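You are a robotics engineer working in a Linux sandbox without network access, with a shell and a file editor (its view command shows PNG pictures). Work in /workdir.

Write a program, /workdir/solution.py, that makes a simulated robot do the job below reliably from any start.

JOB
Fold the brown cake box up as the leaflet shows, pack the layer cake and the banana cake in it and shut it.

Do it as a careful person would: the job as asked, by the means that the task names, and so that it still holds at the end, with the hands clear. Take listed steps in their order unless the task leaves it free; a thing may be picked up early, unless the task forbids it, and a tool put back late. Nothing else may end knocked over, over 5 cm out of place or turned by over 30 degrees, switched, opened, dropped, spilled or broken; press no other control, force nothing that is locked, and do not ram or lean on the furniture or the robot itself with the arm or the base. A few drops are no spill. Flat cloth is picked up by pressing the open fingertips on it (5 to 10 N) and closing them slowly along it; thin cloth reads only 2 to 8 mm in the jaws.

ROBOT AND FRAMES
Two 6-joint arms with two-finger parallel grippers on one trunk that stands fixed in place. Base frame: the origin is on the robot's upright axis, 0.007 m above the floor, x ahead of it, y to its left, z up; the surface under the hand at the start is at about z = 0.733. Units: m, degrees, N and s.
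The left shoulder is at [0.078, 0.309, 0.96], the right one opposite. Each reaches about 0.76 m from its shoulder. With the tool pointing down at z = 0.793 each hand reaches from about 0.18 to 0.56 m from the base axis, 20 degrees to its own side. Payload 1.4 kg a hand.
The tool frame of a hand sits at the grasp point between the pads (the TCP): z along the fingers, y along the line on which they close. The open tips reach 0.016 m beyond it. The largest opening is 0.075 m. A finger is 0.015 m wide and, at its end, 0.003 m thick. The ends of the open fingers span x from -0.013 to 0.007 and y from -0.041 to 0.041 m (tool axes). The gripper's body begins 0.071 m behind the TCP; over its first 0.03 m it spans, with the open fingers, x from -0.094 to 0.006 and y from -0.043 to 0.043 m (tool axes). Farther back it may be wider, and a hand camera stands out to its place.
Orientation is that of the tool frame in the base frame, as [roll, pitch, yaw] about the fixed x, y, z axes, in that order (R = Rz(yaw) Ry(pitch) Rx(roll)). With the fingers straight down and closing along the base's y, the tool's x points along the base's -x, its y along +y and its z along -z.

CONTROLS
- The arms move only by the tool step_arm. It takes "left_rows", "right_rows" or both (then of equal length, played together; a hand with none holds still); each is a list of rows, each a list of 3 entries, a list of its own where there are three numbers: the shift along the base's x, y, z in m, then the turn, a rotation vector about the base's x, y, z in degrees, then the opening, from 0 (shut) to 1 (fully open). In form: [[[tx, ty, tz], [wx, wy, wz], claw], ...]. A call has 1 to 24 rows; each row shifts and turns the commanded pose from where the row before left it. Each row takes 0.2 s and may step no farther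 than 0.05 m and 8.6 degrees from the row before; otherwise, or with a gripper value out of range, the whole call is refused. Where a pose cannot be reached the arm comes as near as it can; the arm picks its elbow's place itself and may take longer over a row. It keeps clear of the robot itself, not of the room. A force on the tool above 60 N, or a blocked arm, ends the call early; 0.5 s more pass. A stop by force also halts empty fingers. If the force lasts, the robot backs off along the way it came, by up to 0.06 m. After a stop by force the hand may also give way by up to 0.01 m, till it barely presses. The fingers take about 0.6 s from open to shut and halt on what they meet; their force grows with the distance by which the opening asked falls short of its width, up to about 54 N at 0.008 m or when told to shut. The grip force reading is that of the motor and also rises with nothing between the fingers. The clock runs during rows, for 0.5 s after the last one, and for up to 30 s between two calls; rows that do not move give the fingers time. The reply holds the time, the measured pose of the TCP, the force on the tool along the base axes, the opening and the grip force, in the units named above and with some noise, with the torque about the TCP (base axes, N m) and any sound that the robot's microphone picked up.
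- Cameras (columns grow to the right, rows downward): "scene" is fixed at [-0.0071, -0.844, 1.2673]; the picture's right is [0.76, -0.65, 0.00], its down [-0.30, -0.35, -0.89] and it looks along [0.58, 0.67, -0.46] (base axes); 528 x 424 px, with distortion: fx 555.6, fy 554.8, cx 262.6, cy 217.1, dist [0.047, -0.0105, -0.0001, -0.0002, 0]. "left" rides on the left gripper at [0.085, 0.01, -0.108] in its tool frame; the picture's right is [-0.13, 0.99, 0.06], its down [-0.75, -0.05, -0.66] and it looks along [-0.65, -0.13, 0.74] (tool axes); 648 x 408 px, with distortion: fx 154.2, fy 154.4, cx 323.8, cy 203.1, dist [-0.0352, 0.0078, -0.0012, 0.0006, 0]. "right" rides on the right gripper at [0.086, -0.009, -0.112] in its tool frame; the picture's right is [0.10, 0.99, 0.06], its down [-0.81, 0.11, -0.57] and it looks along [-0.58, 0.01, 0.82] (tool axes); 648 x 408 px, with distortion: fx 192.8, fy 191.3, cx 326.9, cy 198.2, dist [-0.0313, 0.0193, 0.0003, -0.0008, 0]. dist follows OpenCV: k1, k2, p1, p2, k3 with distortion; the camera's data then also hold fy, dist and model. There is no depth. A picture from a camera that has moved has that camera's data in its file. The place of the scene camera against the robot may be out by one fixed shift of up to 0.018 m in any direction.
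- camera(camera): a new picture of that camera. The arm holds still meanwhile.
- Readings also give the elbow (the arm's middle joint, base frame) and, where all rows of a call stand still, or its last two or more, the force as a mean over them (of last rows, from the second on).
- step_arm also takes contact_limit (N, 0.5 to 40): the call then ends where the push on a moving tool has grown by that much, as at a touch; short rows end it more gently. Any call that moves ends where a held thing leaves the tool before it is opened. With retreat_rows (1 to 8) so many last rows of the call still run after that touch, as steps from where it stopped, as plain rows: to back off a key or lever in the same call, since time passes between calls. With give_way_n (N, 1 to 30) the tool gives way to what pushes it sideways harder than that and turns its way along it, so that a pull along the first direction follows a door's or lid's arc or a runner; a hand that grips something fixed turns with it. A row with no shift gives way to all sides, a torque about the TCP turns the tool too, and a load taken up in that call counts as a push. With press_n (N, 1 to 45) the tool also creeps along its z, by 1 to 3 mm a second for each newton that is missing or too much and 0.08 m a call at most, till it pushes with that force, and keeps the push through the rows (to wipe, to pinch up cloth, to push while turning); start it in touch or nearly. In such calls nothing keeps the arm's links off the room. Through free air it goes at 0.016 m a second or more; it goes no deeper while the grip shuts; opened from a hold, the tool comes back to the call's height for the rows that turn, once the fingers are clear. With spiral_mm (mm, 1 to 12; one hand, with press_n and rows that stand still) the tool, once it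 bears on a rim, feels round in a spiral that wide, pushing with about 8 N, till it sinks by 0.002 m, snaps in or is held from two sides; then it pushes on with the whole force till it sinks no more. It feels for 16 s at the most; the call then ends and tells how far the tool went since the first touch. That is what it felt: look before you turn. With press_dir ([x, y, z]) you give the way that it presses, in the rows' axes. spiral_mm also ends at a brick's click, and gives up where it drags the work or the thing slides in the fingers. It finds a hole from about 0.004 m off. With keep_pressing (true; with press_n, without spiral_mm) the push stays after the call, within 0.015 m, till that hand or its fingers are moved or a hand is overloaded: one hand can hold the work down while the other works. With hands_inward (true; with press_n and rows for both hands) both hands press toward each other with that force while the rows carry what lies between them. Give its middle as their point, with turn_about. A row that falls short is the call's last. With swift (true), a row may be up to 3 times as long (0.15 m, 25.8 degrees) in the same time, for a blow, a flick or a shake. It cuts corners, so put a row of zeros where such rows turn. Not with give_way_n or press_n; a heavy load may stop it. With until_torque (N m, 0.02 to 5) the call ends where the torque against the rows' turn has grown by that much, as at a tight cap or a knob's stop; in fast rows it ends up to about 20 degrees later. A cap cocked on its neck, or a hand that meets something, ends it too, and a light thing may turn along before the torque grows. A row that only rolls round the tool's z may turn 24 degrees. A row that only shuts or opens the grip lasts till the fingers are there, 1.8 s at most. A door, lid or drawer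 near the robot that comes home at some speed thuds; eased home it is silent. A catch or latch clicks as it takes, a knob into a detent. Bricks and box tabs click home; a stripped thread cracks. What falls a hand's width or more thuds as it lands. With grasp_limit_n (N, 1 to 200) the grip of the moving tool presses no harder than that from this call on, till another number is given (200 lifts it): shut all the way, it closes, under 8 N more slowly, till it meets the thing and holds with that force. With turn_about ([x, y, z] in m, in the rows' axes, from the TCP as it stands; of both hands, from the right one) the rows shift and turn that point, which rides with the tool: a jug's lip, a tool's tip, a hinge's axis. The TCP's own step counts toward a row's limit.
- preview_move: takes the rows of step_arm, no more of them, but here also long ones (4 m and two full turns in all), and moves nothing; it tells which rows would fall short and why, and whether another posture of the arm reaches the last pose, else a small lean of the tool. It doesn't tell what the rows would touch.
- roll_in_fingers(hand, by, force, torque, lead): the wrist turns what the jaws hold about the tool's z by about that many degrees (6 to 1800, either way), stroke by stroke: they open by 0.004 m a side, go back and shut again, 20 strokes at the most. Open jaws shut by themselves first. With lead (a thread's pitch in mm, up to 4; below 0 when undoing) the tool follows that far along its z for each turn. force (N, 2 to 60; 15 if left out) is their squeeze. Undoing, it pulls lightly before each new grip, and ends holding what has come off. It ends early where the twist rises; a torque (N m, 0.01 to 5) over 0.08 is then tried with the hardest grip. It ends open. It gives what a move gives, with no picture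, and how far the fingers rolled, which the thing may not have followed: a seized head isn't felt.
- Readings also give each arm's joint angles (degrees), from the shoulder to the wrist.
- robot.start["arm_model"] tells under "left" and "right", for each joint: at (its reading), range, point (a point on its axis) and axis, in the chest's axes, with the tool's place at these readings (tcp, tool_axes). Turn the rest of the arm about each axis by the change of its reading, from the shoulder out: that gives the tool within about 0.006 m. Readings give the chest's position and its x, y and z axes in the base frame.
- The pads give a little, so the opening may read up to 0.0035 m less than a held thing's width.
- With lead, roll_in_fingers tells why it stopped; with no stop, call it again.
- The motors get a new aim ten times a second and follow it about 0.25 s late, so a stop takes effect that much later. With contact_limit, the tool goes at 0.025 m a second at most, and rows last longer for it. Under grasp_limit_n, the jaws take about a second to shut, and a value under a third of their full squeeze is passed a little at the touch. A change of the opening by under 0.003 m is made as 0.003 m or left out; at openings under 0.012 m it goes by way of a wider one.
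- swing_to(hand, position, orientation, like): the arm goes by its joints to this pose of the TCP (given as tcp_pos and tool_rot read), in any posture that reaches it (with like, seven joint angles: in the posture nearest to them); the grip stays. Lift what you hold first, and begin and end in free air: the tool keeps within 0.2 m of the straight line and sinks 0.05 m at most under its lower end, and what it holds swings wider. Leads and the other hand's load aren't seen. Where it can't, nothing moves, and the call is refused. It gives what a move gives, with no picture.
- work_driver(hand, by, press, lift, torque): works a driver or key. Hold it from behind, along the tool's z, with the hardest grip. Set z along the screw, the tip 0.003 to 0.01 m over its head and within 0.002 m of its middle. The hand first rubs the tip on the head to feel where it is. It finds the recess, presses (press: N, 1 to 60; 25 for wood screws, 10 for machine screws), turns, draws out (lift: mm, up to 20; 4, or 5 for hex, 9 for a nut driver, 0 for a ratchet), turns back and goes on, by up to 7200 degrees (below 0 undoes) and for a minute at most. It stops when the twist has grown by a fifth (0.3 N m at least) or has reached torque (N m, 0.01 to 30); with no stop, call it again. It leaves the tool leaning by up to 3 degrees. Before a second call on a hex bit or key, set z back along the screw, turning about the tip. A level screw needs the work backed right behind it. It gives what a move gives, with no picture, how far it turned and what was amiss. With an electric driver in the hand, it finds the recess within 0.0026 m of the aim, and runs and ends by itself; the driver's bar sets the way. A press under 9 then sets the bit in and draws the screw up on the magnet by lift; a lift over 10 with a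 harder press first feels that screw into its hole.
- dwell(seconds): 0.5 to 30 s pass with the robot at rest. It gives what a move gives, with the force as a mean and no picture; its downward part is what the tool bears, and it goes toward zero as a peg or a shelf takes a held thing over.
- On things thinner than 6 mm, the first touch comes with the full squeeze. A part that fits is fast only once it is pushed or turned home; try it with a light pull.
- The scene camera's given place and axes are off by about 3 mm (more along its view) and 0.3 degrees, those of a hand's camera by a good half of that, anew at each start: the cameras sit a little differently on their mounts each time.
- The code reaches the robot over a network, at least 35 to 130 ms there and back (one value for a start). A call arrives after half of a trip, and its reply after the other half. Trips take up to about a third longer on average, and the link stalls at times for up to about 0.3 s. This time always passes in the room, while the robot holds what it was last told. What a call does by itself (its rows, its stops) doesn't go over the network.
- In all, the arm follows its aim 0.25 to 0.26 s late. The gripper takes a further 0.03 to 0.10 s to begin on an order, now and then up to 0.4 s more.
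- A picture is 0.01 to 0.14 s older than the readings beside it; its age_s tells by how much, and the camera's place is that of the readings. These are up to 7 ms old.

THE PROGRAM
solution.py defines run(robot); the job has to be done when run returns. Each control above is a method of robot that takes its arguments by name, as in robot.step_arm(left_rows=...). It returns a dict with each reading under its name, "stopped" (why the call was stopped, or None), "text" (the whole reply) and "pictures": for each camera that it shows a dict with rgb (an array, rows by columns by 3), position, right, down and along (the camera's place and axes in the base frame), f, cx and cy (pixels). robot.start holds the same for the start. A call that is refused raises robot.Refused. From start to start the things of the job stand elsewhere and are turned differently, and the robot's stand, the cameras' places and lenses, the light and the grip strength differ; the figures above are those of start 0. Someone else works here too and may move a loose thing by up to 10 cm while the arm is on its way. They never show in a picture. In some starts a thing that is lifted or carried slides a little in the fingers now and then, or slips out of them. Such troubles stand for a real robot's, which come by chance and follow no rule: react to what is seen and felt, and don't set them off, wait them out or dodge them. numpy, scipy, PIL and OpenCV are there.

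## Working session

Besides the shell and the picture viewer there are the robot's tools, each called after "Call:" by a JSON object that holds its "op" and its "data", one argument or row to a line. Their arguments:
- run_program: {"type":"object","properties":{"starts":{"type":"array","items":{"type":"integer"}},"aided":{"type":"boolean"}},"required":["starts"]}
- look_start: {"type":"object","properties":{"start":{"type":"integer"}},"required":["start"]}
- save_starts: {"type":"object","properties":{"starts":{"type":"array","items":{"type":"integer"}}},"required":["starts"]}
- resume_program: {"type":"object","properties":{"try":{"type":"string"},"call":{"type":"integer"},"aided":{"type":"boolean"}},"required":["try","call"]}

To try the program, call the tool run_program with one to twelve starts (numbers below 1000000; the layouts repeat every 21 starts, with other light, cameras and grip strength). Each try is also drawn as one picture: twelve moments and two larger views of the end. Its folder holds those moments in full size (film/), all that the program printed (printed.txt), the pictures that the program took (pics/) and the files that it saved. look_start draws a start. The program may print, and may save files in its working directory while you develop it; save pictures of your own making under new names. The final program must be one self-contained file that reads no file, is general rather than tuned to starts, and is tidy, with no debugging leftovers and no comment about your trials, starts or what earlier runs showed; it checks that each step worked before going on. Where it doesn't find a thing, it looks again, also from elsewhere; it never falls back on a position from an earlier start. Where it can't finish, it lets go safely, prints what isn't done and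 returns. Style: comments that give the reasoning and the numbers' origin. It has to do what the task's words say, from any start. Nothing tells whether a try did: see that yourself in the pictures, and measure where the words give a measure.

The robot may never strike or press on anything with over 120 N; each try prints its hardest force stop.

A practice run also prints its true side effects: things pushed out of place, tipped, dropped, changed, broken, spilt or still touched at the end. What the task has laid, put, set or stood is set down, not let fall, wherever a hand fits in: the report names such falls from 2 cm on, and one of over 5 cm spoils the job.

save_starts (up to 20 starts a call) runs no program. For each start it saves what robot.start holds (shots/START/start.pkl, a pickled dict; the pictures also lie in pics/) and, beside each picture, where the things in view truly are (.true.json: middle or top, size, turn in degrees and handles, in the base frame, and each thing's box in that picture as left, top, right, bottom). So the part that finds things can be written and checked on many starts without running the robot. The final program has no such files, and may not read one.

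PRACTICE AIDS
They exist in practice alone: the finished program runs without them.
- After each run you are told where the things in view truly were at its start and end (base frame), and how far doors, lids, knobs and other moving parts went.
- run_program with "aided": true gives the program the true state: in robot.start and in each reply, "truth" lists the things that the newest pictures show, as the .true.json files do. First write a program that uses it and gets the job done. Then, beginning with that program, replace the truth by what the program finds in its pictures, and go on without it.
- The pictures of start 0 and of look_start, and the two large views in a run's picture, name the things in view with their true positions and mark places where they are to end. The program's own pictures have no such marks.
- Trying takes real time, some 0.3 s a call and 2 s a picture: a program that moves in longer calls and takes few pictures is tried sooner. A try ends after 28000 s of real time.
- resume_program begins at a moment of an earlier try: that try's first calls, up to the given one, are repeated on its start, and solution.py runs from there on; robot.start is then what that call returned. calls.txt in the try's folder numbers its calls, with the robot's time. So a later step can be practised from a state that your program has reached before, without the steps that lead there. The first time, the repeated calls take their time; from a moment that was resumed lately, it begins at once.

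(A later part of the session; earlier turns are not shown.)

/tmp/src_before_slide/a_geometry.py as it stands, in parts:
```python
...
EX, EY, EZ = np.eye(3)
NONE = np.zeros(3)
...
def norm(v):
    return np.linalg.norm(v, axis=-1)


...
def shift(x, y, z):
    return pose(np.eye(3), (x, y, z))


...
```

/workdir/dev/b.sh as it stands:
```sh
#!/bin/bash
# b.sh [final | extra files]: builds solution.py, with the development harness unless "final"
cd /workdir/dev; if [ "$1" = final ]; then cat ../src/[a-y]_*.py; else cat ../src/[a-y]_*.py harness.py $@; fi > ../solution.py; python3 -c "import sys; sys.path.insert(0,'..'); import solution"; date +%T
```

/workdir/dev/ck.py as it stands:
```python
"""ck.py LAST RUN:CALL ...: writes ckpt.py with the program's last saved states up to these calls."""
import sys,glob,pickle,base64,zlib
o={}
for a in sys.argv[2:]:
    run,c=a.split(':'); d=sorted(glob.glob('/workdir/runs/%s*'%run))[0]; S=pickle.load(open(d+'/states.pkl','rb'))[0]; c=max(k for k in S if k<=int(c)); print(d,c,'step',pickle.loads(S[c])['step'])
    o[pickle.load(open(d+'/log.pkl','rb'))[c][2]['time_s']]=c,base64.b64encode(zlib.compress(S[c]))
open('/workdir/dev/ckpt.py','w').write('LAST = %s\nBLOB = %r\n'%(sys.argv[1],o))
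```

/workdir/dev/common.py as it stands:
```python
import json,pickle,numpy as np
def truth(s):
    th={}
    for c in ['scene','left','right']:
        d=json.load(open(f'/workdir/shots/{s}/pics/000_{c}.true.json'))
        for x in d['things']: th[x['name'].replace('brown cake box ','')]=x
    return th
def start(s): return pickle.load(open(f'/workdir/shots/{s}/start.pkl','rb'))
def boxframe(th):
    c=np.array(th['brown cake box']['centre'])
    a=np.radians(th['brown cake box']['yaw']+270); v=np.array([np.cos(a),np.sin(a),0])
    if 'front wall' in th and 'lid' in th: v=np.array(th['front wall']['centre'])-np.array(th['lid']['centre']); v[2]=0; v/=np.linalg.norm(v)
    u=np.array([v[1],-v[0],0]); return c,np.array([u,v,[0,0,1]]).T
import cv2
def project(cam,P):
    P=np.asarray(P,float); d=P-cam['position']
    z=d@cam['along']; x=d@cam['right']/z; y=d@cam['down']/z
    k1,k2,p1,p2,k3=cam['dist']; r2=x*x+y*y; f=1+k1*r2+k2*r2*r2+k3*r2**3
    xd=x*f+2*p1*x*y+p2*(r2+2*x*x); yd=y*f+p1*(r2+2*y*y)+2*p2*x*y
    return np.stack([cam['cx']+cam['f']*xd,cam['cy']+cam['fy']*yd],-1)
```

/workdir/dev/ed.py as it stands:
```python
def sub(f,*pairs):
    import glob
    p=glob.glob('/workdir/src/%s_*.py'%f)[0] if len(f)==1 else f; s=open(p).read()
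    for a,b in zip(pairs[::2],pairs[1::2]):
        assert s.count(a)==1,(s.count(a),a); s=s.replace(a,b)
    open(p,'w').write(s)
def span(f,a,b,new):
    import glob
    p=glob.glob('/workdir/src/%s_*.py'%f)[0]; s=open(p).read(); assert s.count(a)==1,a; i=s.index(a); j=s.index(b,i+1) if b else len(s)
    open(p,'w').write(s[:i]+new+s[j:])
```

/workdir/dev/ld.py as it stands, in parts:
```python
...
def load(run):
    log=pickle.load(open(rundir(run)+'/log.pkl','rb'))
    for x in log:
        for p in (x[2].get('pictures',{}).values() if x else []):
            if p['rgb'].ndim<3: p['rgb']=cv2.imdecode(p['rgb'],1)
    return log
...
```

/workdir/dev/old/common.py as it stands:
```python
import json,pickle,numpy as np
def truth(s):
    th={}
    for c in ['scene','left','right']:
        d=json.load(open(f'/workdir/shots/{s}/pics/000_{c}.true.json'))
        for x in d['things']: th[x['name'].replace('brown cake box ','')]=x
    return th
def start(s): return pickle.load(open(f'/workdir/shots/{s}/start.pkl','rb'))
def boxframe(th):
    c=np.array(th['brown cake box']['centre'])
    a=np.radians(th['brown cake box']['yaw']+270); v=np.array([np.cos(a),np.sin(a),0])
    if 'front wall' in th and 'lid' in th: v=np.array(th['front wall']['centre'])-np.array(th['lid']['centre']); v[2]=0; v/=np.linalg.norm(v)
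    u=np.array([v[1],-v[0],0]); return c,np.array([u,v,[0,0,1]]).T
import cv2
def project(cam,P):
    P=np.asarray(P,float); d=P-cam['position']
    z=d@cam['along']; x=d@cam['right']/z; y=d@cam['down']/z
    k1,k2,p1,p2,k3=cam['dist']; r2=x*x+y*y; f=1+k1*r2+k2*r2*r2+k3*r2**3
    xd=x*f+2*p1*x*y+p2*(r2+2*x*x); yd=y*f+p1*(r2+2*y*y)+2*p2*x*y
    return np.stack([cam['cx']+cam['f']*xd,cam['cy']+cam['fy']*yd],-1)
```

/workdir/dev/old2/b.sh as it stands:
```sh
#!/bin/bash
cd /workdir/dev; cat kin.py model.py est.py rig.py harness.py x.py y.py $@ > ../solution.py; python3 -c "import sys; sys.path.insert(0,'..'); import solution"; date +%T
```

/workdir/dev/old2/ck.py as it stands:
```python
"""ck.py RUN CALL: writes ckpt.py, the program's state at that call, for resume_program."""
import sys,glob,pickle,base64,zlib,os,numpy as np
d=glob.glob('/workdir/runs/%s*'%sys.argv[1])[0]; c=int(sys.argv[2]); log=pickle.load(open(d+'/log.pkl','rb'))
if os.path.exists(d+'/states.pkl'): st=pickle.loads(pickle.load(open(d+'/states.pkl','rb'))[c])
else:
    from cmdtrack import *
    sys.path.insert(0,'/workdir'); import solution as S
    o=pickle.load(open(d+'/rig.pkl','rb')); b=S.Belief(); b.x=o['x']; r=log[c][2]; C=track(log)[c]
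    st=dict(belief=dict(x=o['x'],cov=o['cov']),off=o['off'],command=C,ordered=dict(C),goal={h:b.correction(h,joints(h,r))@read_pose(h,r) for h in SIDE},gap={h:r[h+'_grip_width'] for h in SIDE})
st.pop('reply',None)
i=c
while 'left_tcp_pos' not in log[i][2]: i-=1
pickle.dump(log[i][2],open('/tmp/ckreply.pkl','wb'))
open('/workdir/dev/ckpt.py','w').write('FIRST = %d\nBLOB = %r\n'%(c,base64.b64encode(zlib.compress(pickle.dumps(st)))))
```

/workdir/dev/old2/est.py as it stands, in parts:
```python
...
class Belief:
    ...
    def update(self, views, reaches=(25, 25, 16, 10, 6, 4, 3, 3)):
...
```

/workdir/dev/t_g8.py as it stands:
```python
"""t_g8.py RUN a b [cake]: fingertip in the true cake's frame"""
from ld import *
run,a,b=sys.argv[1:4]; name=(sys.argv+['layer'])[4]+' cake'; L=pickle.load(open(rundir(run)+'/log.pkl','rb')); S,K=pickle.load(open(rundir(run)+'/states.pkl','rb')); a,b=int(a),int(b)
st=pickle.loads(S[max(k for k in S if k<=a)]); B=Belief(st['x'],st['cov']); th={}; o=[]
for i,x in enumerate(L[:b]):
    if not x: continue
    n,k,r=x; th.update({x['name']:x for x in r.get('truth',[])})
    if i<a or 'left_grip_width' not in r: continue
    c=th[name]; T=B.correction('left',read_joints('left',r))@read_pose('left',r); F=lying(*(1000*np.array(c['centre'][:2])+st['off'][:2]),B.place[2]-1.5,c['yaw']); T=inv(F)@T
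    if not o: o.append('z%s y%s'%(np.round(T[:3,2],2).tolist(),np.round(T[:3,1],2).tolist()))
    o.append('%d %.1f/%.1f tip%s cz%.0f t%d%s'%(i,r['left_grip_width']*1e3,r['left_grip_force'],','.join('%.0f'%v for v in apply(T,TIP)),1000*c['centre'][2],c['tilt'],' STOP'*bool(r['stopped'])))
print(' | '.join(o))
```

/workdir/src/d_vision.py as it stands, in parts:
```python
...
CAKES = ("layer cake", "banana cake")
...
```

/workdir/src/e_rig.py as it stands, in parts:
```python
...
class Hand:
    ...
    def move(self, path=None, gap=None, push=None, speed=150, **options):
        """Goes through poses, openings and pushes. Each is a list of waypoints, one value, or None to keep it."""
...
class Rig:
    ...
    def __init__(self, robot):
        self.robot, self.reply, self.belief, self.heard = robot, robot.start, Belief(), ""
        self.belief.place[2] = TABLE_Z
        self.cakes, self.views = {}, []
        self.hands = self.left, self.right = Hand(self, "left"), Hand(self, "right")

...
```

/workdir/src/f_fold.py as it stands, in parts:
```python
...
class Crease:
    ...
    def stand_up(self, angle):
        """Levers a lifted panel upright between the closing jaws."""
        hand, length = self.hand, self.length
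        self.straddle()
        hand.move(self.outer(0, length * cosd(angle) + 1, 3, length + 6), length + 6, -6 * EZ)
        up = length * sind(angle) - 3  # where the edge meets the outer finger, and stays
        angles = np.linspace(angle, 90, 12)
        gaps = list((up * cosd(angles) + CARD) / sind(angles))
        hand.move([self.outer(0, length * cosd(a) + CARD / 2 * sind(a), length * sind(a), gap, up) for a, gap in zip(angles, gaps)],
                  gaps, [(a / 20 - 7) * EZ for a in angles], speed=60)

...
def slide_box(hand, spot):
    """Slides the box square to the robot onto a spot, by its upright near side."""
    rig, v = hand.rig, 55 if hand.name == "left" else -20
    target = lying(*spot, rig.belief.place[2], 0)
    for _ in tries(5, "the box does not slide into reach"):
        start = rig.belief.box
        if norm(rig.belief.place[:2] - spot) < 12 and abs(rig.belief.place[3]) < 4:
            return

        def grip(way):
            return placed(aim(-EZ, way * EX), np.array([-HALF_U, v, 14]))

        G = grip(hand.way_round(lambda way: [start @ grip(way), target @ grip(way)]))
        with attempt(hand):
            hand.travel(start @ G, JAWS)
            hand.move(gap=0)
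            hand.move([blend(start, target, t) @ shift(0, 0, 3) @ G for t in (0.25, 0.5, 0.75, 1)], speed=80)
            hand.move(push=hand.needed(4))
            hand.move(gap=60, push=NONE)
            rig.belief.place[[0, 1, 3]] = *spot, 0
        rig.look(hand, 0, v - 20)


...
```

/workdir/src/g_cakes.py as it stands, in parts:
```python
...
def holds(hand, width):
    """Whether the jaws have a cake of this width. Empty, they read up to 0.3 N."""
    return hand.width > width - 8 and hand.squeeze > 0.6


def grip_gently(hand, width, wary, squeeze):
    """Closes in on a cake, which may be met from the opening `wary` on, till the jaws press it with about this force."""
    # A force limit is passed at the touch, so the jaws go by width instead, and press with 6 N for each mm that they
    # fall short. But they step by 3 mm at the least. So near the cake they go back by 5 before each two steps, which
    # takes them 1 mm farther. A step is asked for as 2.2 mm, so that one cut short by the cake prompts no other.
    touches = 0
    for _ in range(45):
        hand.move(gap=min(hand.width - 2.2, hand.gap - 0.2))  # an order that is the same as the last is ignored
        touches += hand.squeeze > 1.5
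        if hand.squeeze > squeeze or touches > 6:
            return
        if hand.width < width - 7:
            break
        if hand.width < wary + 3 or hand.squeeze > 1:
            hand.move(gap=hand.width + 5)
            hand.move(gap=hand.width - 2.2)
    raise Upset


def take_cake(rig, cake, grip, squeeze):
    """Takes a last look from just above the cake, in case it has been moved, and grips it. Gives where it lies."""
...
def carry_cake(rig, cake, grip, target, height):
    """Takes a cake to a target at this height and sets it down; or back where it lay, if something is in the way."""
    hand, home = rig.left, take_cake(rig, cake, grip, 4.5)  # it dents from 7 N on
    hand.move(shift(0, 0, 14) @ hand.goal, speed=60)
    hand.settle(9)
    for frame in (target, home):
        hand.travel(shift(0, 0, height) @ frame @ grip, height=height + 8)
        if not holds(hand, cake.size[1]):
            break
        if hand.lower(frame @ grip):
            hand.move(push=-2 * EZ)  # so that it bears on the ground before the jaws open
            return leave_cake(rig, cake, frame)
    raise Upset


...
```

View /workdir/runs/077_start6/film.png

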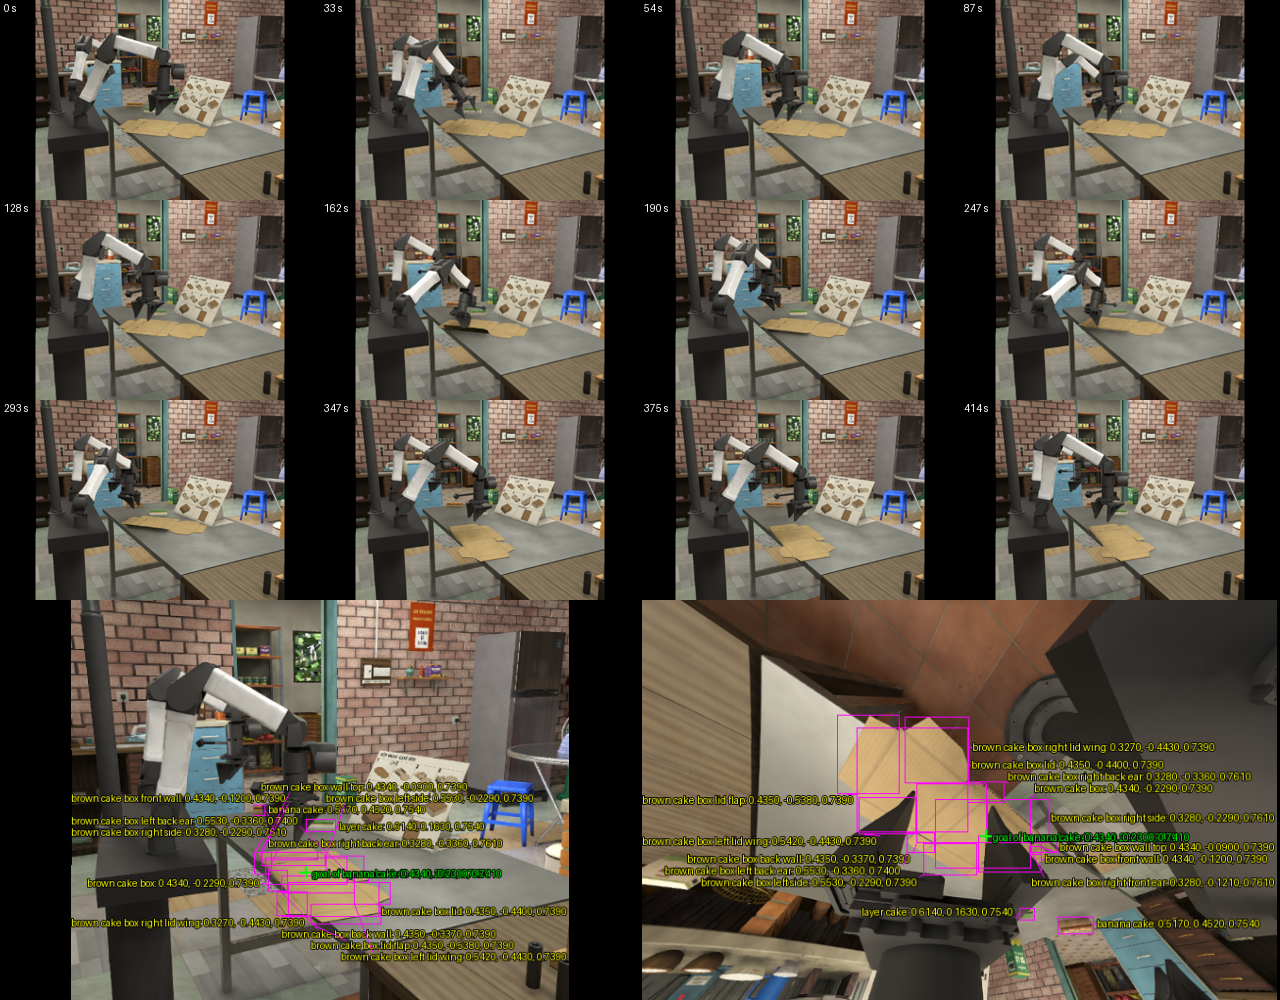

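```bash
cd /workdir/dev; ./py tr.py 077_start6 right 124 135 'near side' | cut -c1-110; echo; ./py tr.py 077_start6 right 168 178 'near side'; echo; ./py tr.py 077_start6 right 199 208 'near side'; echo;  ./py tr.py 077_start6 right 216 230 'near side'; echo; ./py tr.py 077_start6 right 246 253 'near side'; ./py t_g12.py 077_start6 72 88 layer; grep -h "bend: ns" ../runs/077*/notes.txt | sed 's/LEFT //g; s/<[^>]*>//g' | cut -c1-150 | grep -v "^\[[3-9]"
```

```text
124 3 g75 w75 0N -154,57,75 -79,56,77 F 3,-1,0 | 20.7  
125 3 g75 w75 0N -150,56,6 -76,56,9 F 1,0,-2 | 20.7  
126 1 g75 w75 0N -156,56,5 -82,56,7 F 5,0,-1 | 20.7  
127 3 g59 w60 0N -140,57,4 -80,57,4 F -1,1,-5 | 20.7  
128 12 g3 w3 0N -113,57,30 -110,57,30 F 6,0,-1 | 16.0 d4,7,0,0 
129 1 g0 w0 39N -103,57,31 -103,57,31 F 0,0,0 | 16.0 d4,7,0,0 
130 7 g0 w0 39N -95,57,23 -95,57,23 F 10,-2,-2 | 16.0 d4,7,0,0 
131 dw w0 38N -87,55,21 -87,55,21 F 3,0,-1 | 16.0 d4,7,0,0 
132 6 g0 w0 38N -102,56,27 -102,56,27 F -3,1,2 | 16.0 d4,7,0,0 
133 5 g40 w40 0N -140,54,31 -99,54,31 F -2,1,2 | 16.0 d4,7,0,0 
134 2 g40 w40 0N -140,53,74 -100,54,74 F -1,0,1 | 16.0 d4,7,0,0 

168 3 g75 w75 0N -159,59,74 -84,60,75 F 5,-2,0 | 23.3  
169 1 g75 w75 0N -155,57,74 -80,57,75 F 5,-2,0 | 23.3  
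170 3 g75 w75 0N -154,56,7 -79,56,8 F 5,-2,-2 | 23.3  
171 1 g75 w75 0N -152,56,5 -77,56,8 F 2,0,1 | 23.3  
172 3 g59 w59 0N -148,59,2 -89,59,2 F 3,-1,-5 | 23.3 d3,0,0,-1 
173 12 g3 w3 0N -119,55,29 -117,55,29 F 2,0,0 | 17.6 d12,12,0,-1 
174 1 g0 w0 39N -117,56,30 -117,56,30 F 1,0,-1 | 17.6 d12,12,0,-1 
175 7 g0 w0 38N -106,57,20 -106,57,20 F 9,-1,-1 | 17.6 d12,12,0,-1 
176 dw w0 39N -100,56,19 -100,56,19 F 4,0,0 | 17.6 d12,12,0,-1 
177 6 g0 w0 39N -116,56,24 -116,56,24 F -3,0,1 | 17.6 d12,12,0,-1 

199 3 g75 w75 0N -155,58,76 -80,59,77 F 5,-1,1 | 26.1  
200 3 g75 w75 0N -147,54,7 -72,55,11 F 0,0,-1 | 26.1  
201 3 g59 w59 0N -151,59,3 -92,59,1 F 6,-1,-7 | 26.1  
202 12 g3 w2 0N -123,55,30 -121,55,30 F 2,0,-1 | 25.4 d14,16,0,-1 
203 1 g0 w0 39N -124,55,29 -124,55,29 F 3,0,-1 | 25.4 d14,16,0,-1 
204 7 g0 w0 39N -118,55,20 -118,55,20 F 12,-2,-1 | 25.4 d14,16,0,-1 
205 dw w0 39N -108,55,19 -108,55,19 F 4,0,0 | 25.4 d14,16,0,-1 
206 6 g0 w0 38N -117,54,24 -117,54,24 F -7,0,2 | 25.4 d14,16,0,-1 
207 5 g40 w40 0N -158,54,30 -119,55,30 F -2,0,1 | 25.4 d14,16,0,-1 

216 3 g75 w75 0N -81,-52,78 -156,-52,76 F 4,-3,1 | 25.4  
217 3 g75 w75 0N -81,-51,10 -156,-51,9 F 5,-3,-1 | 25.4  
218 1 g75 w75 0N -83,-51,4 -157,-51,4 F 5,-4,-1 | 25.4  
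219 1 g75 w75 0N -75,-55,7 -150,-55,5 F 0,0,0 | 25.4  
220 1 g75 w75 0N -78,-53,7 -153,-53,6 F 4,-2,0 | 25.4  
221 3 g59 w60 0N -87,-54,3 -147,-55,4 F 4,-2,-5 | 25.4  
222 12 g3 w4 6N -94,-57,38 -98,-57,38 F 1,0,0 | 81.6 d8,9,1,0 STOP
223 1 g3 w5 7N -90,-60,38 -95,-60,38 F -1,2,-6 | 80.9 d7,9,0,0 
224 1 g0 w5 8N -93,-59,37 -97,-59,37 F 0,1,-4 | 80.9 d7,9,0,0 
225 7 g0 w4 7N -75,-62,36 -79,-62,36 F -7,3,-5 | 95.6 d-43,-7,0,-2 
226 dw w4 7N -82,-59,35 -86,-59,35 F -2,1,-5 | 95.6 d-43,-7,0,-2 
227 6 g0 w2 50N -79,-66,37 -81,-66,37 F -7,4,-2 | 90.6 d2,4,5,0 
228 5 g40 w40 0N -99,-60,33 -140,-60,34 F -2,2,2 | 54.4 d5,14,0,1 
229 2 g40 w40 0N -108,-55,67 -148,-55,69 F 4,-3,2 | 54.4 d5,14,0,1 

246 15 g75 w74 0N -46,-22,73 -120,-22,74 F 4,1,0 | 54.6  
247 3 g75 w74 0N -39,-23,16 -113,-22,15 F 0,-1,-2 | 54.6  
248 1 g0 w2 50N -79,-22,16 -81,-22,16 F 1,-1,0 | 88.4 d6,0,0,0 
249 4 g0 w2 50N -76,-22,18 -78,-22,18 F -2,1,0 | 88.5 d-9,0,1,0 
250 1 g0 w2 50N -79,-22,17 -81,-22,17 F 0,1,0 | 88.6 d-11,1,1,0 
251 1 g60 w60 0N -63,-24,17 -122,-24,17 F 0,1,0 | 54.6 d2,1,0,0 
252 2 g60 w60 0N -65,-23,74 -125,-24,74 F 0,-1,3 | 54.6 d2,1,0,0 

z[-0.5, -0.0, -0.86] y[0.01, -1.0, 0.0] c[590.0, 227.0] yaw149 | 74 44.6/3.3 tip2,2,11 cz754 t0 | 77 44.6/5.0 tip2,3,11 cz754 t0 | 78 44.5/5.1 tip1,2,12 cz754 t0 | 79 44.5/3.9 tip2,-0,16 cz754 t1 | 80 44.6/4.1 tip1,1,22 cz755 t0 | 81 43.7/0.0 tip-19,18,53 cz754 t0 STOP
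[214]  stroke: ns=16  stroke: ns=24  (ns=113 box428,-288,743,-43) bend: ns=63  
[203]  stroke: ns=17  stroke: ns=26 box440,-245,738,-11  (ns=15 box474,-257,738,-14) bend: ns=25 box458,-247,738,-11   (ns=117) bend: ns=66  
[211]  stroke: ns=15  stroke: ns=24  (ns=117 box466,-212,735,20) bend: ns=66  
[213]  stroke: ns=16  stroke: ns=27  (ns=117 box491,-215,748,24) bend: ns=66  
[208]  {172 right hand out of reach, : row 14 (row 14: the arm would meet the robot's body; short by 0.006 m and 1.0 degrees)} {173 right hand out of 
[194]  stroke: ns=10  stroke: ns=20  (ns=110 box473,-149,733,0) bend: ns=61  
[181]  stroke: ns=17  stroke: ns=26  (ns=118) bend: ns=66  
[178]  stroke: ns=15 box489,-176,749,-5  stroke: ns=24 box481,-176,749,-5  (ns=116 box490,-173,749,-5) bend: ns=65 box498,-177,749,-6  
[166]  stroke: ns=16  stroke: ns=26  (ns=115) bend: ns=64  
[232]  stroke: ns=11  stroke: ns=21 box488,-80,739,50  (ns=16 box492,-73,739,50) bend:   (ns=8 box518,-37,739,45) bend: ns=15 box479,-59,739,52   stro
```

```bash
cd /workdir/dev; ls -d ../runs/*start6 ../runs/*start22 | tr '\n' ' '; for d in ../runs/*start6; do grep -ho "grip[R ]*[0-9./]* [0-9.]*N[^<]*" $d/notes.txt 2>/dev/null | cut -c1-100; done; ./py t_g8.py 077_start6 77 90 layer | tr '|' '\n' | tr '\n' ';'; python3 - <<'E'
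import json
d=json.load(open('/workdir/shots/6/pics/000_scene.true.json'))
print([x for x in d['things'] if 'layer' in x['name']])
E
```

```text
../runs/047_start6 ../runs/051_start6 ../runs/055_start6 ../runs/056_start6 ../runs/062_start6 ../runs/064_start6 ../runs/077_start22 ../runs/077_start6 grip 44.8/43.9 2.7N carry_cake: lay599,134,754,0 
grip 44.8/43.9 3.0N LEFT UPSET( carry_cake@86) 
grip 44.6/44.3 4.7N carry_cake: lay609,132,754,0 
grip 44.6/44.3 5.0N LEFT UPSET( carry_cake@86) 
z[-0.5, -0.0, -0.86] y[0.01, -1.0, 0.0] ; 77 44.6/5.0 tip2,3,11 cz754 t0 ; 78 44.5/5.1 tip1,2,12 cz754 t0 ; 79 44.5/3.9 tip2,-0,16 cz754 t1 ; 80 44.6/4.1 tip1,1,22 cz755 t0 ; 81 43.7/0.0 tip-19,18,53 cz754 t0 STOP ; 82 43.7/0.0 tip-6,21,36 cz754 t0 ; 83 43.7/0.1 tip-6,21,35 cz754 t0 ; 84 43.5/0.0 tip-5,21,33 cz753 t0 ; 85 43.5/0.0 tip-5,21,33 cz753 t0 ; 86 43.5/0.1 tip-5,21,33 cz753 t0 ; 87 57.6/0.0 tip-6,26,34 cz753 t0 ; 88 57.6/0.0 tip28,25,48 cz754 t0 ; 89 57.6/0.1 tip30,26,47 cz754 t0;[{'name': 'layer cake', 'centre': [0.589, 0.227, 0.754], 'size': [0.123, 0.046, 0.033], 'yaw': 149.0, 'tilt': 0, 'foot_top_z': [0.738, 0.77], 'box': [229, 228, 266, 241]}]
```

```bash
cd /workdir/dev; for r in 051 055 062; do ./py t_g12.py ${r}_start6 50 100 layer 2>&1 | tail -1 | cut -c1-700; done; cat > t_g13.py <<'E'
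"""slip of the cake in the jaws during each carry: tip height over the cake's centre, from the grip on"""
from ld import *
for d in [d for r in sys.argv[1:] for d in sorted(glob.glob('/workdir/runs/%s*'%r))]:
    L=pickle.load(open(d+'/log.pkl','rb')); th={}; out=[]; ref=None
    for i,x in enumerate(L):
        if not x: continue
        n,k,r=x; th.update({x['name']:x for x in r.get('truth',[])})
        if 'left_grip_width' not in r or not k.get('left_rows'): continue
        w,f=r['left_grip_width']*1e3,r['left_grip_force']; p=1e3*np.array(r['left_tcp_pos']); mv=norm(np.array([x[0] for x in k['left_rows']]).sum(0))>.003
        near=[c for c in CAKES if c in th and norm(p-1e3*np.array(th[c]['centre']))<45]
        if near and f>1.5 and not mv and not (ref and ref[3]): ref=[near[0],p[2]-1e3*th[near[0]]['centre'][2],f,[]]
        elif ref and mv: ref[3].append(p[2]-1e3*th[ref[0]]['centre'][2]-ref[1])
        if ref and f<.6 and ref[3]: out.append('%s%.1f:%s'%(ref[0][0],ref[2],','.join('%.0f'%abs(v) for v in ref[3][:7]) if max(ref[3])>2.5 else '')); ref=None
    print(d.split('/')[-1],*out)
E
./py t_g13.py 051 055 062 077 082 | cut -c1-200
```

```text
z[-0.5, 0.01, -0.87] y[-0.02, -1.0, 0.0] c[589.0, 226.0] yaw149 | 71 45.6/2.4 tip1,2,10 cz754 t0 | 72 45.4/1.7 tip2,1,16 cz754 t0 | 73 45.4/0.8 tip2,2,23 cz754 t0 | 76 45.0/3.0 tip-3,2,21 cz754 t0 | 77 44.8/2.7 tip-2,2,22 cz754 t0 | 78 45.0/3.0 tip-7,3,31 cz754 t0 | 79 44.8/2.3 tip-8,4,31 cz754 t0 | 80 45.0/2.7 tip-8,3,30 cz754 t0 | 81 45.0/2.3 tip-9,3,29 cz754 t0 | 82 45.0/3.8 tip-9,3,28 cz754 t0 | 83 45.0/2.5 tip-9,4,25 cz754 t0 | 84 45.0/2.4 tip-9,4,17 cz754 t0 | 85 44.8/3.0 tip-7,4,9 cz754 t0 | 86 54.9/0.0 tip1,6,5 cz754 t0
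z[-0.5, -0.01, -0.87] y[0.02, -1.0, -0.0] c[589.0, 226.0] yaw149 | 74 45.4/1.4 tip1,1,11 cz754 t0 | 77 44.8/2.5 tip1,1,11 cz754 t0 | 78 44.8/2.4 tip1,1,14 cz754 t1 | 79 44.8/2.6 tip1,0,20 cz754 t0 | 80 44.8/3.0 tip-0,1,24 cz754 t0 | 81 44.5/0.1 tip-23,30,45 cz754 t0 STOP
051_start0 l5.6:3,21 l7.2:2,9,6,8 b2.6: l2.6: l3.7:2,2,6,5,4 b8.2:2,2,4,3
051_start1 l2.3: b2.0: b10.8: l9.7: b9.9:
051_start2 b10.8:1,1,3,2
051_start3 l5.1:1,17 l4.1:14 l3.7:2,4,7 l3.7: b2.1:
051_start6
055_start0 l5.7:2,21 l2.2:2,3,0 l3.3: l8.7:1,2,2,0,1,1,1 l3.2:2,1,2,1,1,0,0 l2.1: l2.3:2,2,3,1,1,0,2 l3.2:2,2,3,1,1,1,1 l3.3:2,2,2,1,1,0,0 l2.5:3,2,2 l3.5: l3.3:2,2,2,1,1,0,1 l8.3:3,1,2,1,1,0,1 l2.3:2
055_start3 l11.5:1,1,3,4,4,5,5 b3.0:0,0,0,2,2,2,2 l2.9:0,2,0,5,4,3,3 b3.0:1,0,0,3,2,3,2
055_start5 b6.0:1,1,2,9,7,7,7 l3.6:0,0,0,0,1,4
055_start6 l2.4:7,13,10 l3.0:1,12,11,10,9,5,3
055_start8 l2.8:3,6,60 l2.3:3,3,2,2,3,3,3 l8.7:1,3,2,1,4,3,3 b2.8:2,1,2,2,4,4,3
055_start9 l2.1:2,0,1,1,1,0,0 l2.5:2,1,1,3,2,2,2 b3.6:1,2,1,3,2,2,2
062_start0 l3.9:9,7,15,14,11,10,9 b2.7: l3.3:1,1,1,5,5,4,4 b2.1:1,1,1,2,2,3,2
062_start10 l2.5:2,2,1,1,0,0,0 b3.1:1,0,2,2,2,2,2 l2.9:2,2,2,4,4,4,4 b3.2:1,1,1,4,3,3,3
062_start11 b6.2:1,4,21 b6.1:1,2,2,1,1,1,1 l5.1:1,2,1,4,2,2,3 b5.1:1,2,1,3,3,3,3
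062_start12 l2.3: b2.1:
062_start13 l2.3:3,14,14 l2.6:2,3,2,1,1,0,1 l2.2:1,10,22,30,29,29,28 b3.4:2,1,1,1,1,1,2 l2.5:2,2,2,3,1,0,1 b2.3:1,1,2,3,2,4,3
062_start6 l2.5:3,10,14,35
077_start14 b5.2:1,2,0,1,1,0,0 l5.2: l6.0:1,0,2,2,2,3,2 b5.0:2,1,2,2,1,1,1
077_start15 b4.8:1,0,1,2,2,2,1 l50.4:1,2,2,1,1,0,0 l4.8:2,2,1,2,1,0,1 b5.7:2,2,2,1,0,0,0
077_start16 b5.8:7,16 b8.4:3,18 b8.7:5,8,19 b2.8: b2.0: b8.7:4,6,1,0,1,1,0 l9.3:1,0,1,4,4,5,5 l8.8:2,2,2,2,2,2,2 b8.1:1,3,2,3,1,0,0
077_start17 b4.9:1,2,2,0,1,0,1 l4.9:1,1,5,6,5,4,5 l6.6:1,1,1,1,0,0,1 b2.5: b5.4:0,6,4,3,2,7,6 b4.5: b5.2:33 b5.2:4 b3.0:0,5 b4.4: b2.4:32
077_start18 l4.0:15 l7.8:1,1,2,1,2,2,2 b9.9:1,0,0,0,1,1,5 l6.0:3,0,1,5,4,5,4 b9.8:2,1,0,3,1,1,1
077_start19 l11.5:1,1,2,3,10,9,9 b5.3:0,2,2,4,5,6,4 l4.7:1,1,2,5,2,2,2 b6.8:1,2,1,3,1,1,2
077_start20 l5.5:1,1,4,4,4,4,3 b5.1:2,1,1,0,0,2,1 l3.0: l5.3: b4.8:1,1,2,1,1,1,1
077_start22 l5.6: b5.1:1,1,0,0,0,1,0 l5.2: b5.2:1,0,0,1,0,0,0
077_start23 l6.7:2,8,29 l5.8: l5.0:8 l12.7:3,2,3,2,1,0,0 b13.3:1,1,2,2,3,2,2 l8.7:2,2,2,1,0,0,0 b12.3:2,2,3,2,1,2,0
077_start25 l5.1: b5.7: l6.1:2,1,0,3,5,4,5 b5.1:2,1,2,1,1,4,2
077_start26 b7.0:1,2,1,10,8,8,8 l5.1: l4.8:1,1,1,3,2,3,2 b5.0:1,25 b5.9:0,1,2,6,23 b4.9:1,5,6,5,5,4,2 b5.5:0,1,1,2,3,3,2
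077_start6 l5.0:1,6,10,43
082_start16 l4.7: b3.2:4 b3.4: b4.9:2,4,2,4,6,6,5
082_start21 b5.6:0,3,2,3,4,2,2 b5.1: b4.7:2,2,2,2,1,1,1 b4.9:1,2,2,1,1,1,1 b4.8:2,3,2,1,0,2,1 b4.9:0,1,0,0,0,1,2 b4.9:2,4,2,1,2,2,1 l4.7:2,3,2,2,2,1,1
082_start23 l4.3: b4.6:0,1,1,2,3,2,2
082_start26 l4.9:0,0,0,1,2,5 b3.8:7 b4.7:1,2,3,2,1,2,1
082_start32 b4.3:
082_start34 b5.1:0,1,1,0,0,1,0 l3.1: l4.7:2,2,1,0,0,0,0
```

```bash
cd /workdir/dev; cat > /tmp/e2.py <<'E'
import sys; sys.path.insert(0,'/workdir/dev')
from ed import *
sub('g','''            hand.move(gap=hand.width + 5)
''','''            hand.move(gap=hand.width + (4 if touches and squeeze > 5 else 5))  # 1 mm never gives much over 5 N
''','''    hand, home = rig.left, take_cake(rig, cake, grip, 4.5)  # it dents from 7 N on
''','''    # It dents from 7 N on. Under 3 N lifts it as a rule, so only pads that have lost a cake twice get more than 4.5.
    hand, home = rig.left, take_cake(rig, cake, grip, 4.5 if rig.slips < 2 else 5.8)
''','''        if not holds(hand, cake.size[1]):
            break
''','''        if not holds(hand, cake.size[1]):
            rig.slips += 1
            break
''')
sub('e','self.cakes, self.views = {}, []','self.cakes, self.views, self.slips = {}, [], 0')
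sub('f','length + 6), length + 6, -6 * EZ)','length + 6), length + 6, -13 * EZ)',
'''                  gaps, [(a / 20 - 7) * EZ for a in angles], speed=60)''','''                  gaps, [-np.interp(a, (35, 65, 90), (13, 4, 2.5)) * EZ for a in angles], speed=60)''',
'''        """Levers a lifted panel upright between the closing jaws."""''','''        """Levers a lifted panel upright between the closing jaws. The inner finger climbs the panel against a push,
        and that makes the squeeze by which the outer one takes the edge along. The steeper, the less push it takes."""''',
'''            hand.move(gap=60, push=NONE)
            rig.belief.place''','''            hand.move(shift(-17, 0, 0) @ hand.goal, 44, NONE, speed=20)  # as the side springs out, it shoves the box after the inner finger
            rig.belief.place''')
E
python3 /tmp/e2.py; ./py ck.py 9 077_start6:125; ./b.sh ckpt.py
```

```text
/workdir/runs/077_start6 119 step 2
07:54:12
```

Call:
{"op": "resume_program", "data": {
  "try": "077_start6",
  "call": 119,
  "aided": true
}}

```text
start 6: the program ran to its end; ended at 1752 s after 1049 calls; force stops 0; side effects: none; picture: runs/083_start6/film.png
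truly, at the start (base frame, m): brown cake box middle [0.479, -0.088, 0.739], turned -129.0 degrees; layer cake middle [0.589, 0.227, 0.754], turned 149.0 degrees; brown cake box inside top [0.48, -0.089, 0.741], turned -129.0 degrees; banana cake middle [0.517, 0.452, 0.754], turned -24.0 degrees; brown cake box right back ear middle [0.487, -0.247, 0.739], turned to 0.0 degrees (shut 90.0, open 0.0); brown cake box right lid wing middle [0.577, -0.307, 0.739], turned to 0.0 degrees (shut 90.0, open 0.0); brown cake box right side middle [0.404, -0.179, 0.739], turned to 0.0 degrees (shut 90.0, open 0.0); brown cake box right front ear middle [0.321, -0.111, 0.739], turned to -0.0 degrees (shut 90.0, open 0.0); brown cake box back wall middle [0.562, -0.157, 0.739], turned to -0.0 degrees (shut 90.0, open 0.0); brown cake box lid middle [0.642, -0.222, 0.739], turned to 0.0 degrees (shut 90.0, open 0.0)
truly, at the end (base frame, m): brown cake box middle [0.464, 0.013, 0.739], turned -179.0 degrees; layer cake middle [0.462, -0.029, 0.757], turned 180.0 degrees; brown cake box inside top [0.464, 0.012, 0.741], turned -179.0 degrees; banana cake middle [0.466, 0.039, 0.757], turned 1.0 degrees; brown cake box wall top middle [0.463, 0.092, 0.793], turned to 82.8 degrees (shut 90.0, open 0.0); brown cake box front wall middle [0.463, 0.095, 0.766], turned to 89.5 degrees (shut 90.0, open 0.0); brown cake box inner wall middle [0.463, 0.088, 0.767], turned to 96.4 degrees (shut 90.0, open 0.0); brown cake box lid flap middle [0.463, 0.083, 0.767], turned to 86.2 degrees (shut 90.0, open 0.0); brown cake box right side middle [0.372, 0.012, 0.766], turned to 89.8 degrees (shut 90.0, open 0.0); brown cake box right lid wing middle [0.379, 0.008, 0.77], turned to 96.1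 degrees (shut 90.0, open 0.0); brown cake box lid middle [0.464, 0.006, 0.79], turned to 93.6 degrees (shut 90.0, open 0.0); brown cake box right back ear middle [0.403, -0.066, 0.766], turned to 89.5 degrees (shut 90.0, open 0.0); brown cake box back wall middle [0.466, -0.069, 0.766], turned to 87.7 degrees (shut 90.0, open 0.0); brown cake box left lid wing middle [0.548, 0.011, 0.77], turned to 99.5 degrees (shut 90.0, open 0.0); brown cake box left side middle [0.556, 0.015, 0.766], turned to 89.5 degrees (shut 90.0, open 0.0); brown cake box left back ear middle [0.528, -0.064, 0.766], turned to 89.5 degrees (shut 90.0, open 0.0)
truly, parts that move: brown cake box right back ear turns from 90 (shut) to 0 (open) degrees: 0 at the start, -27.9 to 153.3 on the way, 89.5 at the end; brown cake box right lid wing turns from 90 (shut) to 0 (open) degrees: 0 at the start, 0 to 161.4 on the way, 96.1 at the end; brown cake box right side turns from 90 (shut) to 0 (open) degrees: 0 at the start, 0 to 146.6 on the way, 89.8 at the end; brown cake box right front ear turns from 90 (shut) to 0 (open) degrees: -0 at the start, -27.9 to 148.9 on the way, 89.6 at the end; brown cake box back wall turns from 90 (shut) to 0 (open) degrees: -0 at the start, -1.1 to 90.5 on the way, 87.7 at the end; brown cake box lid turns from 90 (shut) to 0 (open) degrees: 0 at the start, -0.2 to 93.6 on the way, 93.6 at the end; brown cake box front wall turns from 90 (shut) to 0 (open) degrees: -0 at the start, -2.7 to 90.6 on the way, 89.5 at the end; brown cake box wall top turns from 90 (shut) to 0 (open) degrees: -0 at the start, -0 to 96.8 on the way, 82.8 at the end
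The box is folded, packed and shut.
```

```bash
cd /workdir/dev; sed 's/LEFT //g; s/r0o0//g; s/_cake//g; s/<[0-9]* [0-9]*,[0-9]* -\?[0-9],-\?[0-9],-\?[0-9]>//g' ../runs/083*/notes.txt | cut -c1-420 | grep -v "^\[[0-9]*\] *$"
```

```text
[139] <123 99,96 1,-1,0 ns~26 nfe~-8> (ns=106 box500,-73,739,49) bend: ns=60  
[150]  box432,-227,739,0
[178] stroke: box420,-233,739,-1  
[189] stroke:   
[200] stroke: fs=6 box412,-236,739,-1  
[234] stroke: fs=11 box391,-237,739,-1    box433,-229,739,0
[267] stroke: fs=18 box406,-233,739,0    box431,-229,739,0
[279] stroke: fs=26 box418,-229,739,-1  
[303] (fs=104 box396,-229,750,-1 t12) bend: fs=58 box398,-225,739,0 <293 96,89 1,-4,0 ffe~-3 fbe~-4>  box426,-222,739,0
[315] (fs=145 ffe=-14 fbe=-14) bend: fs=84 ffe=-1 fbe=-1 <315 95,86 1,-4,1 ffe~-4 fbe~-5> 
[335]   box463,-166,739,0
[352] (ns=138 nfe=-7 nbe=-7) press_over: ns=82 nfe=-0 nbe=-0 <352 97,96 2,-1,0 nbe~-5> 
[378] (ns=142 nfe=-18 nbe=-18 box476,-164,739,1) press_over: ns=85 nfe=-5 nbe=-5   box453,-168,739,0
[394] (ns=147 nfe=-28 nbe=-28 box465,-165,739,1) press_over: ns=87 nfe=-12 nbe=-12 <394 94,97 3,-3,0 nbe~1> 
[394]  #2 done
[404]  box420,-224,739,0
[421] hold:  <412 88,86 1,1,1 fbe~-4> (fs=88 fbe=147) fs=85 fbe=87
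[434]  (nbe=153 FR=-3) nbe=90
[458] <445 no ban37>  box413,-20,739,0
[474] hold:   LIMIT(fold_ear/travel J4 3) (fs=89 ffe=146 FR=0) fs=86 ffe=86
[487]  (ns=91 nfe=149) ns=88 nfe=88
[487]  #3 done
[571]  hold:  (ffe=89 TO=8 IN=26) stroke: ffe=86 TO=0 IN=9 <509 94,95 0,-2,0 TO~7> (TO=6 IN=38) stroke: TO=0 IN=16 <521 94,96 0,-2,0 TO~15> swing_up: nfe=92 ffe=93 FR=91 TO=41 IN=38 (fs=90 nfe=90 ffe=90 TO=97 IN=34) set_top: fs=86 ffe=86 FR=64 TO=78 IN=24 box417,-37,739,0 {564 heard: click, click} roll_in: fs=89 ffe=90 FR=90 TO=82 IN=97  #4 done
[591]   box408,-14,739,0
[616] stroke: fw=15 box394,-15,739,-1   box411,-15,739,0
[628] stroke: fw=24 box402,-13,739,-1  
[652] (fw=106 box380,-15,749,-1 t9) bend: fw=59 box382,-14,739,-1   box411,-16,739,0
[666] (fw=168 box404,-17,739,0) press_over: fw=100  
[679]   box460,3,739,0
[696] stroke: box451,1,739,0  
[720] stroke: box442,-1,739,-1   box458,5,739,0
[731] stroke: nw=17  
[743] stroke: nw=26 <743 92,97 0,0,0 nw~31> 
[759] (nw=117) bend: nw=66  
[772] (nw=161) press_over: nw=96  
[797] stroke: FL=15 box455,15,739,4 <787 93,91 -1,-3,0 FL~26>  box457,7,739,1
[812] (FL=111 box461,19,739,1) bend: FL=63  
[812]  #5 done
[855] hold_front:  {823 right hand out of reach, : row 15 (row 15: the arm would meet the other arm; short by 0.005 m and 2.0 degrees)} (LI=18 FL=102) lift_by_flap: LI=5 FL=63 box461,26,739,1 <830 91,91 3,0,0 BA~8> push_lid: BA=7 LI=19 () stand_back_wall:   BA=41 LI=7 #6 done
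[868]  <858 lay q0 -168,-257,36>  box463,2,739,0
[923] CARRY:l:p30>461,-36 <880 lay q88 1,-2,0> grip 44.6/45.3+0 4.8N UPSET( carry@918)  <923 lay q0 -118,-268,-2> lay602,154,754,0
[978] CARRY:l:p25>461,-36 <934 lay q92 1,-3,0> grip 44.6/44.6+0 4.6N UPSET( carry@973)  <978 lay q0 -105,-275,-1> lay588,160,754,0
[1036] CARRY:l:p25>460,-36 <989 lay q89 0,-2,0> grip 44.3/45.0+0 7.4N carry: lay460,-39,757,0  <1036 lay q87 5,-3,0>  #7 done
[1039]  <1039 ban q-48 -56,-477,24> 
[1094] <1046 no ban37> CARRY:b:p10>459,26 <1051 ban q89 -4,-1,-2> grip 44.1/44.3+0 7.6N carry: ban465,27,757,0  <1094 ban q57 -1,-1,0>  #8 done
[1166]  hold_front: box463,-6,739,0 lay460,-44,757,0 push_lid: BA=90 LI=19 () stand_back_wall:  push_lid: fbe=90 LI=61 (BA=88 LI=94 FL=86 box464,13,739,1 lay462,-29,757,0 ban466,39,757,0) tuck_flap:  <1164 83,94 1,-1,0 BA~96 LI~85>  #9 done
[1168] END  cpu 38
```

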